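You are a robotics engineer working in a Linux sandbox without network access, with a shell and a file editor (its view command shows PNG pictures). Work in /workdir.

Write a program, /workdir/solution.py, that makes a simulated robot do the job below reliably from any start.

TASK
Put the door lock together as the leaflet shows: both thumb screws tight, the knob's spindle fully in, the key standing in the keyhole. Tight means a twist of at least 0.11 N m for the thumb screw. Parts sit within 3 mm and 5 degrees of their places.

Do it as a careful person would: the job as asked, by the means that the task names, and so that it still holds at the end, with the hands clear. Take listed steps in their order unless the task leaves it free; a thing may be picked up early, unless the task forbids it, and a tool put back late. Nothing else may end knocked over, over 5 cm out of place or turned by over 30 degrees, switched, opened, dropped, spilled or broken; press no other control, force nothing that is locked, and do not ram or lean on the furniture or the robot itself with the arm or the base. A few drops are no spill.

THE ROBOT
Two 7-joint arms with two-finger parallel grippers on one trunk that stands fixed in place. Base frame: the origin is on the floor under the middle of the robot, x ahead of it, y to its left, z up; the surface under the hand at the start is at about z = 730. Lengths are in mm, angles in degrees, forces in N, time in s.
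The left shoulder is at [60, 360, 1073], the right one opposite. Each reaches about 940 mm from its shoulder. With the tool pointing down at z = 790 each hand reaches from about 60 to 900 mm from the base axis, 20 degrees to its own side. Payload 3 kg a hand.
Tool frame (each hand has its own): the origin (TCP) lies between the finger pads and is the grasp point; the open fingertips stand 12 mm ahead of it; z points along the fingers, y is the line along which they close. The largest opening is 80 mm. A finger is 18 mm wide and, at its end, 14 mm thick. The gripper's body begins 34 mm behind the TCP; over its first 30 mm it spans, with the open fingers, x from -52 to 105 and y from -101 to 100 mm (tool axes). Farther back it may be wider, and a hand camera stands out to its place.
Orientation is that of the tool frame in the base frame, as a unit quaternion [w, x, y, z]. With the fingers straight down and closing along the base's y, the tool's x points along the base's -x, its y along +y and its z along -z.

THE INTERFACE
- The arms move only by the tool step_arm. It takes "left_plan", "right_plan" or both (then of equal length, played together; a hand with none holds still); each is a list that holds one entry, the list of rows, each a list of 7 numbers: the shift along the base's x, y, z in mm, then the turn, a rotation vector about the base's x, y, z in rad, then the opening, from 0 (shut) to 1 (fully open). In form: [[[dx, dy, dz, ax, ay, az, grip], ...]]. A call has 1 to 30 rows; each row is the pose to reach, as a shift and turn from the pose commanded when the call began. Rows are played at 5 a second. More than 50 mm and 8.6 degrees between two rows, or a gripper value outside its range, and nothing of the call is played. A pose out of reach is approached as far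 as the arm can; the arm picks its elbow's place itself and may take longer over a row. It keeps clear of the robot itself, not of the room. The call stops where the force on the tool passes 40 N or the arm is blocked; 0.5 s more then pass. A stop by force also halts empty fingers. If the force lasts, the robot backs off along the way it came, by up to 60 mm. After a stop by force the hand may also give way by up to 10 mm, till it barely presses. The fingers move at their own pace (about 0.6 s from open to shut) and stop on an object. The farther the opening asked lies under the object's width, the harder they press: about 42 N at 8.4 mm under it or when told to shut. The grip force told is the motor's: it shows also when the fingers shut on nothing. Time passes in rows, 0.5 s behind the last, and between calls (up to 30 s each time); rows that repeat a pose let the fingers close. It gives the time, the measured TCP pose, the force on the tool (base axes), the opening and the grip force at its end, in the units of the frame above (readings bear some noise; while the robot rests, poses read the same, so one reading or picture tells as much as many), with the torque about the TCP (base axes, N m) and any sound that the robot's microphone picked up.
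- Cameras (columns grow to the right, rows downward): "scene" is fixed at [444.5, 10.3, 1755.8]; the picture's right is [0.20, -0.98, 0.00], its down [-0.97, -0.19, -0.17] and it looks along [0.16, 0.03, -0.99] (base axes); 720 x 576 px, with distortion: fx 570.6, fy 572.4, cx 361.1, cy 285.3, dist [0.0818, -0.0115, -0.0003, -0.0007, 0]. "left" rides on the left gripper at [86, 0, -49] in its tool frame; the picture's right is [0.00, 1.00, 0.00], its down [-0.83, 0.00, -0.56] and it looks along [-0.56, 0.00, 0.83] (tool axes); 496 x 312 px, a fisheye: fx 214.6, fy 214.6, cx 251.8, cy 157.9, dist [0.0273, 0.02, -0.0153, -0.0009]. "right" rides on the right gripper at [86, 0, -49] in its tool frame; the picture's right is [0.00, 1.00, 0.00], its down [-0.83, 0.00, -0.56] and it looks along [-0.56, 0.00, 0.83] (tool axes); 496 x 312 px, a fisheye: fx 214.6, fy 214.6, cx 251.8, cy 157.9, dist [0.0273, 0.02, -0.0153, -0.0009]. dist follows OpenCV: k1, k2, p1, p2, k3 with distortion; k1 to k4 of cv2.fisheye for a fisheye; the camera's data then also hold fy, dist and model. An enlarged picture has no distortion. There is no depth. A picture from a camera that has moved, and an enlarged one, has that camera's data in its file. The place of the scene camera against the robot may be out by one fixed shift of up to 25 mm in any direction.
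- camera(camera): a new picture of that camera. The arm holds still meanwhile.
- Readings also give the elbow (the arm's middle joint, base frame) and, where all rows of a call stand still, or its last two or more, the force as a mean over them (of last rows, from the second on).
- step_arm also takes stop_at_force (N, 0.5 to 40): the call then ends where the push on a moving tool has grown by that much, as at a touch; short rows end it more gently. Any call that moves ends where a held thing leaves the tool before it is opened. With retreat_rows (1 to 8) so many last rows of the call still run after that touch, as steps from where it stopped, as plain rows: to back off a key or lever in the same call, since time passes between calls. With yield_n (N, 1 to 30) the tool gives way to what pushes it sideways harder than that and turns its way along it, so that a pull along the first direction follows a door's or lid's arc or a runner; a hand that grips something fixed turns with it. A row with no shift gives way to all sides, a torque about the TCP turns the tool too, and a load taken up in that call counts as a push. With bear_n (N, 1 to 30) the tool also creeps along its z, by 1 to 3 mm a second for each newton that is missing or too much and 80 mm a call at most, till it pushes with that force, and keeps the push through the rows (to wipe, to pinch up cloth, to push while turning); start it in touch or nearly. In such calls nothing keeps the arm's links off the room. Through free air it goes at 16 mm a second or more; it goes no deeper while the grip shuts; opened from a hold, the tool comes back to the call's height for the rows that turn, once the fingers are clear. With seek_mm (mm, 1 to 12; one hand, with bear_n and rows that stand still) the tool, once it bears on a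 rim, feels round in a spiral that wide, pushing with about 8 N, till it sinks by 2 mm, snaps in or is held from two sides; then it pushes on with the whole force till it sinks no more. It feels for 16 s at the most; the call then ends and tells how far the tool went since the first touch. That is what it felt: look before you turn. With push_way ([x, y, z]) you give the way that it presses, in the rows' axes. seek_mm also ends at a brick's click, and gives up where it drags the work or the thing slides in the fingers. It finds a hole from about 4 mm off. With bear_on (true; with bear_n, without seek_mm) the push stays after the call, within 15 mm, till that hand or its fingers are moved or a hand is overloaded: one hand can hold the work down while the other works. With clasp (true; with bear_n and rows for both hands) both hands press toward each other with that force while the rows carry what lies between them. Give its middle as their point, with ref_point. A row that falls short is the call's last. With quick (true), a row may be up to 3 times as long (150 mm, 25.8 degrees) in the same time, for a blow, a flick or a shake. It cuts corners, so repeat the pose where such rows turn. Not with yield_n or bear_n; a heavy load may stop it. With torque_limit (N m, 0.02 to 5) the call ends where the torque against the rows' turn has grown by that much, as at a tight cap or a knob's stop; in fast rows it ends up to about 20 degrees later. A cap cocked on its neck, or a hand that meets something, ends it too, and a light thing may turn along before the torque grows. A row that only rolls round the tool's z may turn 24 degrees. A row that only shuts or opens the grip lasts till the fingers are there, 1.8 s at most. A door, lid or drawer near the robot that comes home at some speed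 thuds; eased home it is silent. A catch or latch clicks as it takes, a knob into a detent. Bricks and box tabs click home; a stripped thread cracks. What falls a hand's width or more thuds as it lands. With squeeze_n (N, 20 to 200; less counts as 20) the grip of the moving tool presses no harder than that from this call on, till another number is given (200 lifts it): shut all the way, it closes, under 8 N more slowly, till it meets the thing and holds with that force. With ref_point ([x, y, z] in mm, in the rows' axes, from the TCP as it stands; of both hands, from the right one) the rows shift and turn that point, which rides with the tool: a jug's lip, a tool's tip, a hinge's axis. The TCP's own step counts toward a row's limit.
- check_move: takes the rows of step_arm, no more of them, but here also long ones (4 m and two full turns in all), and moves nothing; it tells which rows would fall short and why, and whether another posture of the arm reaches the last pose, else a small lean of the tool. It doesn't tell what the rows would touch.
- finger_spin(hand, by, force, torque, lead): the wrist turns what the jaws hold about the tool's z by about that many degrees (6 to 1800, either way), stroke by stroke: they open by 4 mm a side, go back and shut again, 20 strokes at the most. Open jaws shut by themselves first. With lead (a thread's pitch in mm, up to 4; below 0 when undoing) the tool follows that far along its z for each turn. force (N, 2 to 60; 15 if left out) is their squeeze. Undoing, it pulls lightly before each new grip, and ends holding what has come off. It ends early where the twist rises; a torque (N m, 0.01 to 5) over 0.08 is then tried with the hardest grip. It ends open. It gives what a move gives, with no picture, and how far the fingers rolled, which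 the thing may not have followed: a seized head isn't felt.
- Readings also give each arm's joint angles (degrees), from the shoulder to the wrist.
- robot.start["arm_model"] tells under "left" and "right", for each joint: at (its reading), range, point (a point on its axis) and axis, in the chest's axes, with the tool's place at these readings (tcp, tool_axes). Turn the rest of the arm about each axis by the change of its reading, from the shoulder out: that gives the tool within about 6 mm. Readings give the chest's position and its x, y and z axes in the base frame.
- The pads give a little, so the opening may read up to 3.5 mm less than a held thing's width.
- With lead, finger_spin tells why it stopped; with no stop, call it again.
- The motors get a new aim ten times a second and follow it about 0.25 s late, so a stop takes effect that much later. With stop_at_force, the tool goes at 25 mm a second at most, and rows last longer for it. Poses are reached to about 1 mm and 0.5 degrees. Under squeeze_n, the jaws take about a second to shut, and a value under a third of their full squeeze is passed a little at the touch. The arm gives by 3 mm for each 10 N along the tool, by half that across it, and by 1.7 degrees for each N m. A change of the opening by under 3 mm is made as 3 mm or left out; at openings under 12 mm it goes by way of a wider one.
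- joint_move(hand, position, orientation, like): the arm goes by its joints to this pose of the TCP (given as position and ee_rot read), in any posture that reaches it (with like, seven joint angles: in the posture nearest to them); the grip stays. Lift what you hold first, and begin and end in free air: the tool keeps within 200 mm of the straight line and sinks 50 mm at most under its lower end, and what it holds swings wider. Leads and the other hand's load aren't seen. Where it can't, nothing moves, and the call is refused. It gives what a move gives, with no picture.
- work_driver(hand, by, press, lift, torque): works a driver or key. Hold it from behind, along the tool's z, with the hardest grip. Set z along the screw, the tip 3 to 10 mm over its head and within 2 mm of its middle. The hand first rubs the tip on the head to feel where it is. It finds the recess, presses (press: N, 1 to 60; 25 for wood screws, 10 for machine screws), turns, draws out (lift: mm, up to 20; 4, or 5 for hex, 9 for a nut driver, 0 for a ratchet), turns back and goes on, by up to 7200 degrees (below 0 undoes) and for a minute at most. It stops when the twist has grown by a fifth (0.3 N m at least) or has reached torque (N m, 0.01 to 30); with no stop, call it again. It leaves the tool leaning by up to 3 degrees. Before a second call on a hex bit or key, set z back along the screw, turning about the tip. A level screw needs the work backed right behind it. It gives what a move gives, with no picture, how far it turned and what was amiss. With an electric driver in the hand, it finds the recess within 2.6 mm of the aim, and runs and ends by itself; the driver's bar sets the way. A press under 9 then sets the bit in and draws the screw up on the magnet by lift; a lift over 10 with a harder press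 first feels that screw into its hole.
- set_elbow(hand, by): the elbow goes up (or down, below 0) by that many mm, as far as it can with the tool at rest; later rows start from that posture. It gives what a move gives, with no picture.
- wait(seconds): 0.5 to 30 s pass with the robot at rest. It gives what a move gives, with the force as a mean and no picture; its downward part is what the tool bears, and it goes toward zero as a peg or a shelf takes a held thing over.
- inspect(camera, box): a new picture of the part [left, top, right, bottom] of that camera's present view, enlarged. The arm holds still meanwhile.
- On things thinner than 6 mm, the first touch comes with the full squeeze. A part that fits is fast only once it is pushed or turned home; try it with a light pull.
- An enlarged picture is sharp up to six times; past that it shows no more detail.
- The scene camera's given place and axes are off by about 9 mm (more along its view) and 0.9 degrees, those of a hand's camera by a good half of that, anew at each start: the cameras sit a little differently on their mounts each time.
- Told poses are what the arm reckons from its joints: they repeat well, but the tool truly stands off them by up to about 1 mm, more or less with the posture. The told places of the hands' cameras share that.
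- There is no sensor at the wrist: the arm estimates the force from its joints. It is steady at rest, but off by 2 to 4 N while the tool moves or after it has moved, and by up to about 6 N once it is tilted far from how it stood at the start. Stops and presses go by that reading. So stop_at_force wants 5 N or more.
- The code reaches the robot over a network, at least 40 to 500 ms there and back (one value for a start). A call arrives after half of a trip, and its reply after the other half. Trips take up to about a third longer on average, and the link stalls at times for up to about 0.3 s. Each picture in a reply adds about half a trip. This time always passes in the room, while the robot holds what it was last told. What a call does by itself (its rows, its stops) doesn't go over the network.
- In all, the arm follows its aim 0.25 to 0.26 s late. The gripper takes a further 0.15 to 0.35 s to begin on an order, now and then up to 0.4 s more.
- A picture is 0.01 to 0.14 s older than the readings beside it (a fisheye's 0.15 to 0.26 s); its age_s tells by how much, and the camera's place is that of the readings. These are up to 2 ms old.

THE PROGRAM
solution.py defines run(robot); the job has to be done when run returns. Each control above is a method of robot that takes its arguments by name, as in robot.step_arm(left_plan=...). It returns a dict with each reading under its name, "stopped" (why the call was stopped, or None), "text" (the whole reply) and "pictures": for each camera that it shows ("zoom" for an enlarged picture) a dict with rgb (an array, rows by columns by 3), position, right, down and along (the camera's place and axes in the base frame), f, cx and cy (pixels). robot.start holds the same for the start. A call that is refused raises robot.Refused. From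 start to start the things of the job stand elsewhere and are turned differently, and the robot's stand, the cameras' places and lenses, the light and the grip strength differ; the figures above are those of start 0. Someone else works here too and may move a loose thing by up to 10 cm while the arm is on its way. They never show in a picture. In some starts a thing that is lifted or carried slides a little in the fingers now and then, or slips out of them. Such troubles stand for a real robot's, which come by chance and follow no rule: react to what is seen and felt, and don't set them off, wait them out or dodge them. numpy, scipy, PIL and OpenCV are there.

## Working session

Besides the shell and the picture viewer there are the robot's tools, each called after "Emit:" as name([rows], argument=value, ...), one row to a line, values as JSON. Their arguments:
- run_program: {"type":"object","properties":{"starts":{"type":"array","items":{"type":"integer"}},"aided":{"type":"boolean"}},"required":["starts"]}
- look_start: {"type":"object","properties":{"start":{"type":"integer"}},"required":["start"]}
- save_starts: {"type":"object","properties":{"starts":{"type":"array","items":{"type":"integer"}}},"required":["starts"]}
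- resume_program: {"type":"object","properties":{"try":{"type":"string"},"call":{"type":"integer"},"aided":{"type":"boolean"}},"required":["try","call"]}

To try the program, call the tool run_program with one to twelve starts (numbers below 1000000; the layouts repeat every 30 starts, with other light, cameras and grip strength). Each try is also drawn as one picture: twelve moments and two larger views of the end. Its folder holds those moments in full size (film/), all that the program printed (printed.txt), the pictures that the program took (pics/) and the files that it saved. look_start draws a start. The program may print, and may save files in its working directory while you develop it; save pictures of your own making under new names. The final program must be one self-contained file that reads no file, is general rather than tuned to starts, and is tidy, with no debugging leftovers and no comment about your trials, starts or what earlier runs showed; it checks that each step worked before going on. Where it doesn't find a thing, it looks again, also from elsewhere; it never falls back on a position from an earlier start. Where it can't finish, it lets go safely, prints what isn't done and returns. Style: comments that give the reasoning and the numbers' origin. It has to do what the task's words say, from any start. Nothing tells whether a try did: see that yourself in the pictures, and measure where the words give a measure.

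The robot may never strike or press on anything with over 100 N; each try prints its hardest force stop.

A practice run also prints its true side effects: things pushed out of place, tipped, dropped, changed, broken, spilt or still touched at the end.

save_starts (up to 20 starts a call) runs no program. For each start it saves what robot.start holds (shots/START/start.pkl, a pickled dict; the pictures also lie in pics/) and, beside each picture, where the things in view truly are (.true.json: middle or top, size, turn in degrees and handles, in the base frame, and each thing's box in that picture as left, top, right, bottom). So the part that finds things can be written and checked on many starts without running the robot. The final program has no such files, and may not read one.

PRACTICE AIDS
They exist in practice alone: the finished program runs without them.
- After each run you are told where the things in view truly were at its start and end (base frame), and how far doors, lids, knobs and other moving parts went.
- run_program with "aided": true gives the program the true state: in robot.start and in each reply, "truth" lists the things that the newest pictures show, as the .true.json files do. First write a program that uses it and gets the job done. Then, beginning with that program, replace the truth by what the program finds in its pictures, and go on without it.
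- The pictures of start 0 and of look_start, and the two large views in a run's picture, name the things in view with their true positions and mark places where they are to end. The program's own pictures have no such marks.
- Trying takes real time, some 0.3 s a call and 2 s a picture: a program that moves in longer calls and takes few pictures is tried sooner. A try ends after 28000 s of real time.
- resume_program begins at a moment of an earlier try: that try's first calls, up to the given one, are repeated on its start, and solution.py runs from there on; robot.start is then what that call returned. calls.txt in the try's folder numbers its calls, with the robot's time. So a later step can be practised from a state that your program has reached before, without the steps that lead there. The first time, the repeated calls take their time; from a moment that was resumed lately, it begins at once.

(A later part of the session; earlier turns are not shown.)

```bash
cd /workdir && cat dev/p4_arm.py dev/p7_hands.py
```

```text
# ----------------------------------------------------------------------------
# The arms.
# ----------------------------------------------------------------------------

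DOWN = pose(pitch=180)  # fingers down, the camera on the robot's side
OPEN, TIP = 80.0, 12.0  # the widest opening; how far the fingertips stand ahead of the TCP
# The finger at +y as its own camera sees it, from the pad's face: pad, tip and shank.
FINGER = [loft([(rect(-8.85, 8.85, 0, 9.5), -5.05), (rect(-7.9, 7.9, 0, 9.75), 10.95)]),
          loft([(rect(-8.85, 8.85, 9.5, 14.45), -5.05), (rect(-7.9, 7.9, 9.75, 14.65), 10.95)]),
          loft([(rect(-10.8, 10.8, 17.2, 25.1), -22.1), (rect(-8.35, 8.35, 7.05, 15.85), -5.05)])]
# What a finger hides, with a millimetre to spare.
FINGER_SHADE = Shape(grey=[loft([(rect(-12, 12, 10, 27), -40), (rect(-12, 12, 10, 27), -22),
                                 (rect(-10, 10, 4, 17), -6.2)]), box(-9.7, 9.7, -0.3, 15.5, -6.2, 11.8)])
PALM_SOLID = box(-15, 15, -100, 100, -45, -34.1)
PALM = Shape(grey=[PALM_SOLID])


def cloud(spacing, *levels):
    """Points throughout the solid through these (x0, x1, y0, y1, z) levels."""
    points = []
    for a, b in zip(levels, levels[1:]):
        for x0, x1, y0, y1, z in np.linspace(a, b, int(abs(a[4] - b[4]) / spacing / 2) + 2):
            x, y = np.meshgrid(*(np.linspace(lo, hi, int((hi - lo) / spacing) + 2) for lo, hi in ((x0, x1), (y0, y1))))
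            points.append(np.c_[x.ravel(), y.ravel(), np.full(x.size, z)])
    return np.vstack(points)


# For keeping clear of things: a finger, and the palm, plug, camera and wrist behind it.
FINGER_POINTS = cloud(2.4, (-9, 9, 0, 14.6, TIP), (-9, 9, 0, 15.9, -5), (-11, 11, 12, 26, -22))
HAND_POINTS = np.vstack([cloud(9, (-16, 16, -104, 104, -34), (-32, 32, -104, 104, -70), (-32, 32, -104, 104, -100)),
                         cloud(9, (-54, -30, -22, 22, -42), (-54, -30, -22, 22, -88)),
                         cloud(9, (73, 116, -18, 18, -47), (30, 116, -18, 18, -88)),
                         cloud(18, (-50, 50, -50, 50, -100), (-70, 70, -70, 70, -170), (-70, 70, -70, 70, -260))])


class Trouble(Exception):
    """A step did not go as planned."""


class Stuck(Exception):
    """The job cannot go on."""


def hand_at(point, heading, lean=0.0):
    """Fingers down at that point, turned to heading; a lean about the closing line lifts the camera's side."""
    return pose(*point, heading, 180 + lean)


def raised(T, by):
    return pose(z=by) @ T


def finger_poses(width):
    return pose(y=width / 2), pose(yaw=180) @ pose(y=width / 2)


def finger_points(width):
    return np.vstack([apply(T, FINGER_POINTS) for T in finger_poses(width)])


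def lean_and_heading(T):
    """A tool's orientation as a turn about the vertical followed by the shortest tilt (a rotation vector)."""
    axis = np.cross([0, 0, -1], T[:3, 2])
    tilt = axis / (norm(axis) + 1e-12) * (180 - tilt_of(T))
    return tilt, yaw_of(nudge(np.r_[0, 0, 0, -tilt]) @ T @ DOWN)


class Arm:
    def __init__(self, robot, name):
        self.robot, self.name, self.side = robot, name, 1 if name == "left" else -1
        self.lens = robot.start["pictures"][name]
        model = robot.start["arm_model"][name]
        self.shoulder = np.add(robot.start["chest position"], model["point"][0])
        self.roll_middle = -self.side * abs(np.mean(model["range"][6]))
        self.mounting = np.eye(4)  # the camera's true place against the told one
        self.wood = None  # the table's colour in this camera
        self.bias = np.zeros(3)  # from the told TCP to the one that the pictures tell, which is steadier
        self.opening = OPEN  # as asked; width is what the fingers read
        self.load, self.hold = None, None  # the thing in the fingers, and its pose in the tool frame
        self.gripped, self.votes = 0.0, 0  # the width at which they took it; what pictures say of a spindle's yaw
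        self.read(robot.start)
        self.first_posture = self.angles

    def read(self, reply):
        w, x, y, z = reply[self.name + "_ee_rot"]
        self.T = pose(*(reply[self.name + "_position"] + self.bias))
        self.T[:3, :3] = Rotation.from_quat([x, y, z, w]).as_matrix()
        self.width = reply[self.name + "_grip_width"]
        self.angles = [float(angle) for angle in reply[self.name + "_joint angles"]]
        self.reply = reply
        if self.load:
            self.load.T = self.T @ self.hold

    def call(self, control, **arguments):
        try:
            self.read(getattr(self.robot, control)(**arguments))
        except self.robot.Refused as refusal:
            raise Trouble(f"the robot refused a move ({refusal})") from None

    def grab(self, thing, hold):
        self.load, self.hold, self.gripped, self.votes = thing, hold, self.width, 0

    def holds(self):
        """Empty fingers go on to shut."""
        return self.load is not None and self.width > max(0.15, self.gripped - 6)

    def winding(self):
        """With the upper arm upright, the first and third joints share one axis. Over many moves
        they can turn against each other till one meets its stop, and the hand then falls short."""
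        return abs(self.angles[0] - self.angles[2])

    def unwind(self):
        x, y, z, w = Rotation.from_matrix(self.T[:3, :3]).as_quat().tolist()
        self.call("joint_move", hand=self.name, position=self.T[:3, 3].tolist(), orientation=[w, x, y, z],
                  like=self.first_posture[:6] + self.angles[6:])

    def roll(self, T):
        """How far from the middle of its range the last joint stands for that pose."""
        azimuth = math.degrees(math.atan2(*(T[:3, 3] - self.shoulder)[1::-1]))
        return wrap(lean_and_heading(T)[1] - azimuth - self.roll_middle), azimuth

    def spare(self, T):
        """By how many mm or degrees the pose is within reach. By the arm's model, the wrist lies
        207 mm behind the TCP and 88 mm beside the tool's axis, at most 719 mm from the shoulder."""
        offset = T[:3, 3] - 207 * T[:3, 2] - self.shoulder
        along = offset @ T[:3, 2]
        return min(719 - math.hypot(norm(offset - along * T[:3, 2]) - 88, along), 156 - abs(self.roll(T)[0]))

    def within_reach(self, T):
        """T, drawn toward the shoulder by up to 60 mm if it lies too far out."""
        inward = (self.shoulder - T[:3, 3])[:2]
        options = (pose(*by * inward / norm(inward)) @ T for by in range(0, 61, 2))
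        return next((option for option in options if self.spare(option) > 0), T)

    def outline(self):
        """Points of the hand and of its load, in the tool frame."""
        points = [HAND_POINTS, finger_points(self.width)[::3], finger_points(max(self.width, self.opening))[::3]]
        return np.vstack(points + ([apply(self.hold, self.load.kind.skin)] if self.load else []))

    def between(self, A, B, step=45.0):
        """Poses from A (left out) to B, at most step mm apart, turning the way that the last joint can."""
        (tilt_a, heading), (tilt_b, _) = lean_and_heading(A), lean_and_heading(B)
        turn = sum(self.roll(B)) - sum(self.roll(A))
        # A row may turn 8.6 degrees for its 50 mm; the first and last rows are halves, to ease in and out.
        length = max(norm(B[:3, 3] - A[:3, 3]), 5.6 * (abs(turn) + norm(tilt_b - tilt_a)))
        count = max(1, math.ceil(length / step))
        shares = np.r_[np.arange(0.5, count) / count, 1] if count > 1 else [1]
        return [nudge(np.r_[A[:3, 3] + s * (B[:3, 3] - A[:3, 3]), tilt_a + s * (tilt_b - tilt_a)])
                @ hand_at((0, 0, 0), heading + s * turn) for s in shares]

    def play(self, poses, **options):
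        """Runs through the poses; tells why it stopped early, if it did."""
        origin, poses = self.T, list(poses)
        while poses:
            rows = []
            while poses and len(rows) < 30 and not (rows and norm(rows[-1][3:6]) > 2.8):
                last = poses.pop(0)
                turn = Rotation.from_matrix(last[:3, :3] @ origin[:3, :3].T).as_rotvec()
                rows.append([float(v) for v in (*(last[:3, 3] - origin[:3, 3]), *turn, self.opening / OPEN)])
            self.call("step_arm", **{self.name + "_plan": [rows]}, **options)
            if self.reply["stopped"]:
                return self.reply["stopped"]
            origin = last
        return None

    def line(self, *goals, step=45.0):
        """Poses straight from goal to goal, with a row of rest at each, so that no corner is cut."""
        poses, start = [], self.T
        for goal in goals:
            if gap(start, goal, FINGER_POINTS[::50]) > 0.3:
                poses += self.between(start, goal, step) + [goal]
                start = goal
        return poses

    def go(self, *goals, step=45.0, **options):
        return self.play(self.line(*goals, step=step), **options)

    def follow(self, poses):
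        """As play, where nothing should be in the way."""
        stopped = self.play(poses)
        # Rows count from the commanded pose, and after a touch that lies some millimetres beyond the true one.
        if poses and not stopped and 2.5 < gap(self.T, poses[-1], FINGER_POINTS) < 9:
            stopped = self.go(poses[-1])
        if stopped or (poses and gap(self.T, poses[-1], FINGER_POINTS) > 4):
            raise Trouble(f"the {self.name} hand did not get where it was sent ({stopped})")

    def lower(self, goal, step):
        """Down to goal, stopping at a touch (7 N is just over the reading's error). Tells how far it stayed above."""
        self.go(goal, step=step, stop_at_force=7)
        return self.T[2, 3] - goal[2, 3]

    def reach(self, *goals, step=45.0):
        self.follow(self.line(*goals, step=step))

    def open_to(self, width):
        self.opening = min(width, OPEN)
        self.play([self.T] * 2)

    def window(self, middle, half):
        """An enlarged picture, given by its middle and half its width on the plane 1 ahead of the camera."""
        along = np.linspace(-0.8, 0.8, 5)
        sides = np.array([np.c_[np.full(5, end), along][:, ::order] for end in (-1, 1) for order in (1, -1)])
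        rays = middle + half * sides
        radius = np.linalg.norm(rays, axis=2, keepdims=True) + 1e-9
        angle, lens = np.arctan(radius), self.lens
        bent = angle * (1 + sum(k * angle ** (2 * n + 2) for n, k in enumerate(lens["dist"])))
        uv = np.clip(rays / radius * bent * [lens["f"], lens["fy"]] + [lens["cx"], lens["cy"]], 0, lens["rgb"].shape[1::-1])
        # The fisheye bends the square's sides; the box to ask for is the one that lies inside them.
        box = [uv[0, :, 0].max(), uv[1, :, 1].max(), uv[2, :, 0].min(), uv[3, :, 1].min()]
        view = View(self.robot.inspect(camera=self.name, box=[int(round(v)) for v in box])["pictures"]["zoom"], self)
        self.bias += 0.3 * (view.tool[:3, 3] - self.T[:3, 3])
        self.T = view.tool
        view.blockers = [(PALM, self.T), *((FINGER_SHADE, self.T @ T) for T in finger_poses(self.width))]
        if self.load:
            self.load.T = self.T @ self.hold
        return view

    def look(self, points, widest=0.46):
        """Enlarged pictures of these points of the room: as many as it takes to keep them fine.
        Under a half width of 0.19 a picture gets no sharper."""
        local = apply(inv(self.T @ MOUNT @ self.mounting), points)
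        rays = np.clip(local[:, :2] / np.maximum(local[:, 2:], 10), (-1.5, -0.85), (1.5, 0.85))
        low, size = rays.min(0) - 0.03, np.ptp(rays, axis=0) + 0.06
        counts = np.ceil(size / (2 * widest))
        tiles, shares = np.unique((rays - low) // (size / counts), axis=0, return_counts=True)
        return [self.window(np.clip(low + (tile + 0.5) * size / counts, (-1.2, -0.7), (1.2, 0.7)), max(*size / counts / 2, 0.19))
                for tile in tiles[shares > 0.04 * len(rays)]]

    def own_view(self, view):
        """The view with the tool frame for its room."""
        own = copy.copy(view)
        own.told, own.blockers = MOUNT, [(shape, inv(view.tool) @ T) for shape, T in view.blockers]
        return own


# ----------------------------------------------------------------------------
# Handling.
# ----------------------------------------------------------------------------


class Hands(Sight):
    """Takes things, puts them down and puts them into the lock."""

    subject = None  # the thing in work

    def check_hold(self, arm):
        """Measures how the load lies in the fingers. It can only slide and turn between the pads."""
        thing = arm.load
        if not arm.holds():
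            raise Trouble(f"the {thing.name} has left the fingers")
        own = [arm.own_view(view) for view in arm.look(np.r_[thing.points - 3, thing.points + 3])]
        others = [(other.shape, inv(arm.T) @ other.T) for other in self.bench.near(thing.points, 5, [thing])
                  if other.depth(thing.points, 6) > 0]
        near, far, frame = (0.5, 0.4, 0.5, 0.6, 1.2, 1.2), (3, 0.7, 3, 1.5, 7, 4), pose(z=6)
        fit = measure(thing.shape, arm.hold, own, near, others, frame, 1)
        slid = measure(thing.shape, arm.hold, own, far, others, frame, 3)
        if gap(slid.T, fit.T, thing.kind.skin) > 1:
            slid = measure(thing.shape, slid.T, own, near, others, frame, 1)
            fit = slid if slid.support > fit.support + 0.06 else fit
        if thing.name in ROUND:
            fit = best_yaw(thing.shape, fit, own, others)
        if fit.support < SURE:
            raise Trouble(f"the {thing.name} does not show in the fingers")
        arm.hold, thing.T = fit.T, arm.T @ fit.T

    def check_spindle(self, arm):
        """Measures how the held knob is turned. Its spindle would drag the follower round by any error, so the
        votes of all pictures since it was taken are added: they share the spindle, but not what lies behind it."""
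        facing, votes = spindle_votes(arm.load.T, arm.look(apply(arm.load.T, [(0, 0, 0), (0, 0, 10)]))[0])
        arm.votes = arm.votes + votes
        arm.hold = arm.hold @ pose(yaw=wrap(facing + arm.votes.argmax() / 2, 90))
        arm.load.T = arm.T @ arm.hold

    def check_lock(self, arm, spread):
        """Measures where the lock stands, if the load lets enough of it show."""
        lock = self.lock()
        fit = measure(lock.shape, lock.T, arm.look(lock.points, 0.55), spread, self.occluders(lock.points, lock))
        if fit.support > SURE:
            self.settle(lock, fit.T)
        elif fit.count > 150:
            raise Trouble("the lock is not where it was")

    def trim(self, arm, goal, keys):
        """The pose next to goal that puts keys (tool frame) best. The arm moves in whole
        millimetres and half degrees, so the choice is among those steps from where it stands."""
        turn = np.rint(2 * twist(goal @ inv(arm.T))[3:]) / 2
        options = []
        for yaw in (0, -0.5, 0.5):
            T = pose(*arm.T[:3, 3]) @ nudge(np.r_[0, 0, 0, turn + [0, 0, yaw]]) @ pose(*-arm.T[:3, 3]) @ arm.T
            T = pose(*np.rint((apply(goal, keys) - apply(T, keys)).mean(0))) @ T
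            options.append((np.square(apply(goal, keys) - apply(T, keys))[:, :2].sum() + 0.04 * abs(yaw), T))
        return min(options, key=lambda option: option[0])[1]

    def reach_around(self, thing, move):
        """Looks at the thing from two heights on the way down, and brings the open fingers around it."""
        arm, grasp, planned, self.subject = move.arm, move.grasp, thing.T, thing
        self.use(arm)
        low = max(28, thing.points[:, 2].max() + 8 + TIP - (thing.T @ grasp.T)[2, 3])
        tilt = 0.3 if tilt_of(thing.T) < 1.5 and thing.name not in ("cover", "key") else 1.5
        views = []
        for height, spread in ((low + 85, (3, 3, 2.5 * tilt, tilt, tilt, 3)), (low, (1, 1, 1, tilt, tilt, 1.5))):
            self.travel(arm, arm.within_reach(raised(thing.T @ grasp.T, height)), min(OPEN, move.opening + 20))
            views += arm.look(np.r_[thing.points - 8, thing.points + 8])
            if not self.locate(thing, views, spread, 3) or gap(thing.T, planned, thing.kind.skin) > 7:
                raise Trouble(f"the {thing.name} is not where it was")
        goal = self.trim(arm, thing.T @ grasp.T, np.array([(0, -10, 8), (0, 10, 8)]))
        arm.opening = move.opening
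        arm.play(arm.between(arm.T, raised(goal, low)) + [raised(goal, low)] * 3)
        if arm.lower(goal, 5) > 2:
            raise Trouble(f"the fingers met something on the way down to the {thing.name}")

    def take(self, thing, move):
        """Grips the thing, lifts it a little and sees how it lies in the fingers."""
        arm, grasp = move.arm, move.grasp
        self.reach_around(thing, move)
        hold = inv(arm.T) @ thing.T
        arm.open_to(0)
        if not -4.5 < arm.width - grasp.width < 1.5 or arm.width < 0.2:
            raise Trouble(f"the fingers closed to {arm.width:.1f} mm, not on the {thing.name}")
        # Closing has centred it between the pads, and a round thing also in their grooves.
        x, y, _ = apply(hold @ grasp.T, [0, 0, 6])
        arm.grab(thing, pose(-x if thing.kind.axis and not grasp.leans else 0, -y) @ hold)
        thing.seat = None
        for giver in self.arms:
            if giver is not arm and giver.load is thing:
                giver.load = None
                giver.open_to(40)
                giver.reach(giver.T @ pose(z=-110), step=15)
                self.park(giver)
        arm.reach(raised(arm.T, 14), step=4)
        arm.reach(raised(arm.T, max(0, self.bench.depth(thing.points, 2, [thing]) + 8)), step=6)
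        self.check_hold(arm)

    def let_go(self, arm, width, side=1.5):
        arm.load = None
        arm.open_to(width + 2 * side)
        if tilt_of(arm.T) < 132:  # a hand that lies flat has the thing over its fingers
            arm.reach(arm.T @ pose(z=-28), step=6)
        self.rise(arm)

    def rise(self, arm):
        """Straight up, till the fingers are well over the thing in work."""
        arm.reach(raised(arm.T, np.clip(self.subject.points[:, 2].max() + 8 + TIP - arm.T[2, 3], 30, 60)), step=8)

    def set_down(self, move):
        """Puts the load on the table at the move's goal. If it is to tip over there, sees how it has come to lie."""
        arm, thing, tips = move.arm, move.arm.load, tilt_of(move.goal) > 1
        if tips:  # here the hand's pose has to be as planned, not the thing's
            move.goal = move.goal @ move.grasp.T @ arm.hold
            move.goal = raised(move.goal, max(0, self.bench.table - apply(move.goal, thing.shape.points)[:, 2].min()))
        self.travel(arm, raised(move.goal, 20) @ inv(arm.hold))
        self.check_hold(arm)
        goal = raised(move.goal, move.drop) @ inv(arm.hold)
        arm.reach(raised(goal, 18))
        if arm.lower(goal, 3) > 3.5 and arm.holds():
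            self.add("something", pose(*apply(move.goal, thing.shape.middle)[:2], self.bench.table))
            raise Trouble(f"something lies where the {thing.name} was to go")
        self.settle(thing, move.goal)
        self.let_go(arm, move.grasp.width, 3)
        if tips:
            self.find_again(thing)

    def offer(self, arm):
        """The key cannot be stood on the table. So the hand that has picked it up holds it upright for the other.
        It points across, since a level hand that points ahead has its wrist's joints at their ends; and it stays
        230 mm up, where the wrist (which may hang 145 mm under the tool's axis) clears the tallest part."""
        x, y, _ = inv(arm.hold)[:3, 2]
        goal = pose(640, 0, self.bench.table + 230, -100 * arm.side - math.degrees(math.atan2(y, x))) @ inv(arm.hold)
        arm.reach(arm.within_reach(raised(arm.T, goal[2, 3] - arm.T[2, 3])), goal, step=30)
        self.check_hold(arm)

    def insert(self, move, seat):
        """Lowers the load into its seat (a pose in the case's frame), still holding it. Where it lands
        on a rim, it feels for the way in. Failing that, it is lifted and tried again, then a little to each side."""
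        arm, thing = move.arm, move.arm.load

        def tool(height, aside=(0, 0)):
            return raised(self.case.T @ pose(*aside) @ seat, height) @ inv(arm.hold)

        def check(spread, free=True):
            self.check_hold(arm)
            if free and thing.name == "knob":
                self.check_spindle(arm)
            self.check_lock(arm, spread)

        clear = max(0, self.bench.depth(apply(self.case.T @ seat, thing.kind.skin), 4, [thing])) + 4
        self.travel(arm, arm.within_reach(tool(clear + 15)))
        check((2, 2, 1, 0.15, 0.15, 1))
        for aside in ((0, 0), (0, 0), *circle(0.7, n=4)):
            arm.reach(tool(clear), step=15)
            check((0.4, 0.4, 0.4, 0.1, 0.1, 0.3))
            held = Grasp(inv(arm.hold), move.grasp.width)
            if gap(held.T, move.grasp.T, FINGER_POINTS) > 1.5:
                release = self.bench.release(arm, thing, held, self.case.T @ seat, thing.kind.drops)
                if not release:
                    raise Trouble(f"the {thing.name} has slid too far in the fingers")
                move.drop = release[1]
            goal = self.trim(arm, tool(move.drop, aside), apply(arm.hold, thing.kind.keys))
            arm.go(raised(goal, round(arm.T[2, 3] - goal[2, 3])))
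            landed = arm.lower(goal, 2) > 2
            if landed:  # pictures and arm together can miss by more than the 0.7 mm of play; this may drag the case a little
                arm.play([arm.T] * 2, bear_n=7, seek_mm=2, push_way=[0, 0, -1])
            check((3, 3, 0.4, 0.1, 0.1, 1.5) if landed else (0.6, 0.6, 0.4, 0.1, 0.1, 0.5), free=False)
            over = apply(inv(self.case.T) @ thing.T, thing.kind.keys) - apply(seat, thing.kind.keys)
            if over[:, 2].max() < max(move.drop + 1.3, 2.5):  # whatever a part can land on is 3 mm high or more
                return
            arm.reach(raised(arm.T, max(0, clear - over[:, 2].min())), step=4)
        raise Trouble(f"the {thing.name} does not go in")
```

```bash
cd /workdir && cat dev/p8_job.py; cat dev/t23.py dev/stress.py
```

```text
# ----------------------------------------------------------------------------
# The job.
# ----------------------------------------------------------------------------

# A screw meets its thread with the tip 18.8 mm up, and is home at 14.5 mm. The thread is M5 x 0.8.
THREAD, HOME, PITCH = 18.8, 14.5, 0.8
# N m: a fifth over the 0.11 asked for; or only just over it, should the pads slip on the head before that.
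TIGHT, JUST_TIGHT = 0.13, 0.115
# The leaflet's steps: each part with its seat in the case's frame.
STEPS = [("dead bolt", pose(27.7, -13, FLOOR)), *(("lever", pose(*PIVOT, FLOOR + 2.85 * k)) for k in (1, 2, 3)),
         ("latch bolt", pose(52.3, 34.1, FLOOR)), ("follower", pose(*HUB, FLOOR)), ("spring", pose(*SPRING_PIN, FLOOR)),
         ("cover", pose(z=RIM)), *(("thumb screw", pose(*at, THREAD - 0.5)) for at in BOSSES),
         ("knob", pose(*HUB, 6.1)), ("key", pose(*KEYHOLE, FLOOR))]
INSIDE, ON_TOP = range(0, 7), range(3, 7)  # the steps under the cover; those of them whose parts stay in sight


class Job(Hands):
    def __init__(self, robot):
        super().__init__(robot)
        self.fitted = {}  # the number of each step that is done, and its part
        self.attempt = 0  # how often the present step has been tried before
        self.place = None  # where the case was put for the work

    def persist(self, step, *arguments):
        """Repeats a step till it tells that it is done; after trouble, finds out how things stand first."""
        troubled, last, self.bench.unrest = False, "it does not come right", 0
        for self.attempt in range(12):
            try:
                if troubled:
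                    self.recover()
                troubled = False
                if step(*arguments):
                    return
            except (Trouble, IndexError, ValueError) as trouble:  # the last two: nothing at all found in a picture
                self.bench.unrest += 2 * (self.attempt > 0)
                troubled, last = True, trouble
                print(f"Trying again: {trouble}.")
        raise Stuck(last)

    def put_away(self, arm):
        """Sets the load down on a free place near by."""
        thing = arm.load
        self.use(arm)
        arm.reach(raised(arm.T, max(0, self.bench.depth(thing.points, 2, [thing]) + 8)), step=5)
        held = Move(0, arm, Grasp(inv(arm.hold), arm.gripped + 1), 0)
        move = (thing.kind.lies is None and self.bench.detour(thing, [held], thing.middle)) or self.bench.righting(thing, [held])
        if not move:
            raise Stuck(f"there is no place to set the {thing.name} down")
        self.set_down(move)

    def recover(self):
        """Empties the hands, then makes sure of the thing in work and of the lock."""
        for arm in sorted(self.arms, key=Arm.holds):
            if arm.holds():
                self.put_away(arm)
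            elif arm.T[2, 3] < self.bench.table + 330:  # low enough to have its fingers around something
                arm.load = None
                arm.open_to(max(arm.width + 5, arm.opening))
                arm.go(raised(arm.T, 40), step=8)
            arm.load = None
        if self.subject:
            for thing in dict.fromkeys([self.lock(), self.subject]):
                self.find_again(thing)

    def get_bearings(self):
        """Calibrates both cameras and finds the things."""
        self.case, self.bench.things, shots, views = None, [], {}, []
        for arm in self.arms:
            self.use(arm)
            shots[arm] = self.see_fingers(arm)
            views += self.survey(arm)
        self.case, heights = self.add("case", self.find_case(views)[0]), []
        for arm in self.arms[::-1]:
            if not self.calibrate(arm, shots[arm]):
                raise Trouble("the case does not show from near by")
            heights.append(self.case.T[2, 3])
        self.bench.table = float(np.mean(heights))
        self.find_parts(views)
        return True

    def set_aside(self, thing, place):
        """Takes a loose part off another, or out of the room that the work at place needs."""
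        bench = self.bench
        bench.reserved = Thing("workplace", place)
        move = bench.detour(thing, bench.takes(thing), thing.middle) or bench.righting(thing, bench.takes(thing))
        bench.reserved = None
        if not move:
            raise Stuck(f"there is no place to set the {thing.name} aside")
        self.take(thing, move)
        self.set_down(move)

    def find_missing(self):
        """Searches again for a part that the first look missed; it may lie under the cover."""
        missing = [name for name in LOOSE if not self.bench.all(name)]
        if missing:
            T = self.search(missing[0])
            if T is None:
                self.set_aside(self.bench.all("cover")[0], self.bench.all("cover")[0].T)
                T = self.search(missing[0])
            if T is None:
                raise Stuck(f"the {missing[0]} cannot be found")
            self.add(missing[0], T)
        return len(missing) < 2

    def make_room(self):
        """Takes the cover off any part that it lies on, and brings the case where both hands reach all of it."""
        bench, case, cover = self.bench, self.case, self.bench.all("cover")[0]
        place, blocking = bench.workplace(case)
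        if place is None:
            raise Stuck("there is no room to work")
        if any(cover.depth(thing.points, 0) > 0 for thing in bench.things if thing.name in LOOSE and thing is not cover):
            blocking = [cover]
        if blocking:
            self.set_aside(blocking[0], place)
            return False
        if place is not case.T:
            move = bench.cheapest(case, bench.takes(case)[:10], [place], [0])
            if not move:
                raise Trouble("the case cannot be brought to its place")
            self.take(case, move)
            self.set_down(move)
            self.check_lock(move.arm, (2, 2, 1, 0.15, 0.15, 1))
        self.place = case.T
        return True

    def sits(self, thing, seat):
        """Whether a part is well within the 3 mm and 5 degrees allowed; if so, it is noted as part of the lock."""
        off = twist(inv(self.case.T @ seat) @ thing.T)
        off[5] *= len(thing.kind.turns) == 1  # a round part's yaw does not show
        # No part can sink under its seat: what reads so is the picture's error along the line of sight.
        lean = 5 if thing.name == "key" else 3.5  # the key is free to lean in its hole
        if norm(off[:2]) < 2 and -3 < off[2] < 2 and norm(off[3:]) < lean and abs(off[5]) < 3:
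            thing.seat = seat @ pose(*off[:2], 0, off[5])
            thing.T = self.case.T @ thing.seat
        return thing.seat is not None

    def install(self, name, seat):
        """One go at a step: the part into its seat, or else to a place where it can be taken better."""
        if self.lock() is self.case and gap(self.case.T, self.place, self.case.kind.keys) > 25:  # someone has moved it
            self.make_room()
            return False
        bench, goals = self.bench, [self.case.T @ seat @ pose(yaw=turn) for turn in KINDS[name].turns]
        loose = [thing for thing in bench.all(name) if thing.seat is None]
        if any(self.sits(thing, seat) for thing in loose):
            return True
        # A part that has ended up on the lock comes first: it is in the way of the others.
        loose = [thing for thing in loose if bench.covers(self.case, self.case.T, [thing])] or loose
        routes = [route for route in ((*bench.route(thing, goals), thing) for thing in loose) if route[0]]
        if not routes:
            raise Stuck(f"no hand can bring the {name} to its place")
        move, final, thing = min(routes, key=lambda route: route[0].cost + 5 * (not route[1]))
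        arm = move.arm
        self.take(thing, move)
        if not final:
            if move.goal is None:
                self.offer(arm)
            else:
                self.set_down(move)
            return False
        if name == "knob":  # only now does it show how the spindle is turned
            self.check_spindle(arm)
            move = bench.cheapest(thing, [Move(0, arm, Grasp(inv(arm.hold), move.grasp.width), 0)], goals, [0])
            if not move:
                raise Trouble("the knob cannot be put in as it is held")
        seat = inv(self.case.T) @ move.goal
        self.insert(move, seat)
        self.let_go(arm, move.grasp.width)
        self.check_lock(arm, (0.6, 0.6, 0.5, 0.1, 0.1, 0.5))
        thing.T = self.case.T @ seat
        if not self.locate(thing, arm.look(np.r_[thing.points - 3, thing.points + 3]), (1, 1, 1, 1, 1, 3), 3):
            raise Trouble(f"the {name} does not show in its seat")
        return self.sits(thing, seat)

    def screw_height(self, arm, screw):
        """Measures how high a screw stands in its hole, from the hand above it."""
        self.check_lock(arm, (2, 2, 0.5, 0.1, 0.1, 1.5))
        views = arm.look(np.r_[screw.points - 4, screw.points + 4])
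        fit = measure(SCREW, screw.T, views, (0.2, 0.2, 2.5, 0.3, 0.3, 0.1), self.occluders(screw.points, screw))
        if fit.support < SURE:
            screw.seat = None
            raise Stuck("a thumb screw has left its hole")
        screw.seat = pose(*screw.seat[:2, 3], (inv(self.case.T) @ fit.T)[2, 3])
        screw.T = self.case.T @ screw.seat
        return screw.seat[2, 3]

    def tighten(self, screw):
        """One go at turning a screw home: done when the wrist has felt the twist and the head is seen to be down."""
        self.subject = screw
        moves = [move for move in self.bench.takes(screw) if not move.grasp.leans]
        if not moves:
            raise Stuck("no hand can reach a thumb screw")
        move = min(moves, key=lambda move: move.cost + abs(move.arm.roll(screw.T @ move.grasp.T)[0]) / 60
                   + norm(move.arm.T[:3, 3] - screw.middle) / 200)
        arm = move.arm
        self.use(arm)
        self.travel(arm, raised(screw.T @ move.grasp.T, 30), 26)
        upright = hand_at((0, 0, 0), lean_and_heading(arm.T)[1])
        height = self.screw_height(arm, screw)
        goal = self.trim(arm, pose(*apply(screw.T, move.grasp.T[:3, 3])) @ upright, np.zeros((1, 3)))
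        arm.go(raised(goal, 30))
        if arm.lower(goal, 5) > 2:
            raise Trouble("the fingers met something on the way down to a thumb screw")
        # A turn more than it should take; no more, since slipping pads climb off the head.
        left, stopped = 360 * (max(0, height - HOME) / PITCH + 1), None
        while left > 30 and not stopped:
            arm.call("finger_spin", hand=arm.name, by=float(min(left, 900)), lead=PITCH,
                     torque=TIGHT if self.attempt < 4 else JUST_TIGHT)
            left -= max(arm.reply["fingers rolled"], 90)
            stopped = arm.reply["stopped"]
        felt = "torque asked for" in str(stopped)
        arm.opening = max(arm.width, 24)
        self.rise(arm)
        height = self.screw_height(arm, screw)
        return felt and height < HOME + 1.2

    def carry_out(self, step):
        name, seat = STEPS[step]
        self.persist(self.install, name, seat)
        part = next(thing for thing in self.bench.all(name) if thing.seat is not None and thing not in self.fitted.values())
        if name == "thumb screw":
            self.persist(self.tighten, part)
        self.fitted[step] = part

    def complete(self, steps):
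        for step in steps:
            if step not in self.fitted:
                self.carry_out(step)

    def review(self, steps):
        """Looks the lock over from two sides, since one step may have shifted another's part.
        Where a part shows better somewhere off its seat, or not at all, its step is open again."""
        lock = self.subject = self.lock()
        parts = {step: self.fitted[step] for step in steps if step in self.fitted}
        views = self.close_views(np.vstack([thing.points for thing in (lock, *parts.values())]), 2, 220, widest=0.46)
        if not self.locate(lock, views, LEVEL):
            raise Trouble("the lock is not where it was")
        for step, part in parts.items():
            others = self.occluders(part.points, part)
            there, off = (measure(part.shape, part.T, views, spread, others, tries=3)
                          for spread in ((0.6, 0.6, 0.4, 0.4, 0.4, 0.8), (3, 3, 0.5, 0.4, 0.4, 5)))
            if part.name in ROUND:
                off = best_yaw(part.shape, off, views, others, ALL_TURNS)
            shifted = gap(off.T, part.T, part.kind.skin) > 2.5 and off.support > there.support + 0.08
            if shifted or max(there.support, off.support) < 0.8 * SURE:
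                print(f"The {part.name} seems to be off its seat.")
                part.seat, self.subject = None, self.fitted.pop(step)
                self.find_again(part)
        return True

    def assemble(self):
        self.complete(INSIDE)
        self.persist(self.review, ON_TOP)
        self.complete(range(len(STEPS)))

    def run(self):
        for step in (self.get_bearings, self.find_missing, self.make_room):
            self.persist(step)
        self.assemble()

    def withdraw(self):
        """Lets go of what is still held, as low as it will go, and takes both hands away."""
        for arm in self.arms:
            try:
                if arm.holds():
                    arm.lower(raised(arm.T, self.bench.table - arm.T[2, 3]), 4)
                    self.let_go(arm, arm.width, 4)
                arm.load = None
                self.park(arm)
            except Trouble as trouble:
                print(f"While withdrawing: {trouble}.")


def run(robot):
    job = Job(robot)
    try:
        job.run()
        print("The lock is put together.")
    except Stuck as reason:
        left = [name for step, (name, _) in enumerate(STEPS) if step not in job.fitted]
        print(f"Stopped, because {reason}. Not done: {', '.join(left) or 'the last look at the lock'}.")
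    finally:
        job.withdraw()
exec(open('/workdir/dev/replay.py').read())
def state(d,n,k):
    S=Job(FakeRobot(n%30)); st=pickle.load(open(f'{d}/state_{k}.pkl','rb'))
    S.bench.table,S.bench.outline=st['table'],st['outline']
    for nm,T,seat in st['things']: S.add(nm,T).seat=seat
    S.case=S.bench.all('case')[0]
    for a,(m,w,b,o) in zip(S.arms,st['arms']): a.mounting,a.wood=m,w
    return S
if __name__=='__main__':
  ims=[]
  for n in map(int,sys.argv[1:]):
    d=f'/workdir/runs/033_start{n}'; S=state(d,n,7); txt=open(d+'/log.txt').read()
    c=int(re.search(r'c(\d+)\] seated spring',txt).group(1)); side=re.findall(r'== spring (\w+)',txt)[-1]
    arm=S.arms[side=='right']; sp=S.bench.all('spring')[0]
    v=View(pic_of(d,c)[0],arm); vs=[View(p,arm) for k in range(c-6,c) for p in pic_of(d,k)]; vs=[w for w in vs if norm(w.told[:3,3]-v.told[:3,3])<0.5]
    S.locate(S.case,vs,LEVEL); seat=S.case.T@STEPS[6][1]; oth=S.occluders(sp.points,sp)
    print(n,'views',len(vs))
    for yaw in range(-4,7):
        f=refine(SPRING,seat@pose(yaw=yaw),[v],np.array([1,1,0.7,0.3,0.3,0.05]),seat,others=oth)
        print('  ',yaw,round(f.support,3),twist(inv(seat)@f.T))
        if yaw in (1,4): ims.append(draw(v,[(SPRING,f.T)],3,f'{n} {yaw}',True))
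  for k,im in enumerate(ims): cv2.imwrite(f'/workdir/out/s{k}.png',im)
# dev only: opens the fingers at a random point of a carry
DICE = np.random.default_rng(); DROPPED = {}; CHANCE = {'key': 1.0, 'thumb screw': 0.6, 'lever': 0.35, 'case': 0.3}
NAMES = {'lock case': 'case', 'lock lever': 'lever', 'square-holed follower': 'follower', 'latch spring': 'spring', 'lock cover': 'cover', 'door knob': 'knob', 'iron key': 'key'}
_travel = Motion.travel
def travel(s, arm, goal, opening=None):
    t = arm.load
    if t and id(t) not in DROPPED and norm((goal - arm.T)[:2, 3]) > 40:
        DROPPED[id(t)] = 1
        if DICE.random() < CHANCE.get(t.name, 0.55):
            def follow(poses):
                del arm.follow
                k = int(DICE.uniform(0.0, 0.8) * len(poses)); arm.play(poses[:k])
                arm.opening = min(OPEN, arm.width + 14); arm.play(poses[k:k + 3]); arm.play([arm.T] * 2)
                log('DROP', t.name, t.middle.round(), 'share', round(k / len(poses), 2))
                arm.go(raised(arm.T, 25)); arm.open_to(0)
                raise Trouble('injected drop')
            arm.follow = follow
    return _travel(s, arm, goal, opening)
Motion.travel = travel
def _truth(s, r, t):
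    c = [x for x in getattr(s.robot, 'truth', []) if NAMES.get(x['name'], x['name']) == t.name]
    if c:
        x = min(c, key=lambda x: norm(x['centre'] - t.middle)); log('    truth', x['centre'], 'tilt', x.get('tilt'), 'off', round(norm(x['centre'] - t.middle), 1))
    else: log('    truth: not in view')
wrap_method(Job, 'find_again', None, _truth)
wrap_method(Job, 'offer', lambda s, arm: log('offer', arm.name), lambda s, r, arm: log('offered', arm.load.T[:3, 3], 'tilt', round(tilt_of(arm.load.T), 1), arm.angles))
```

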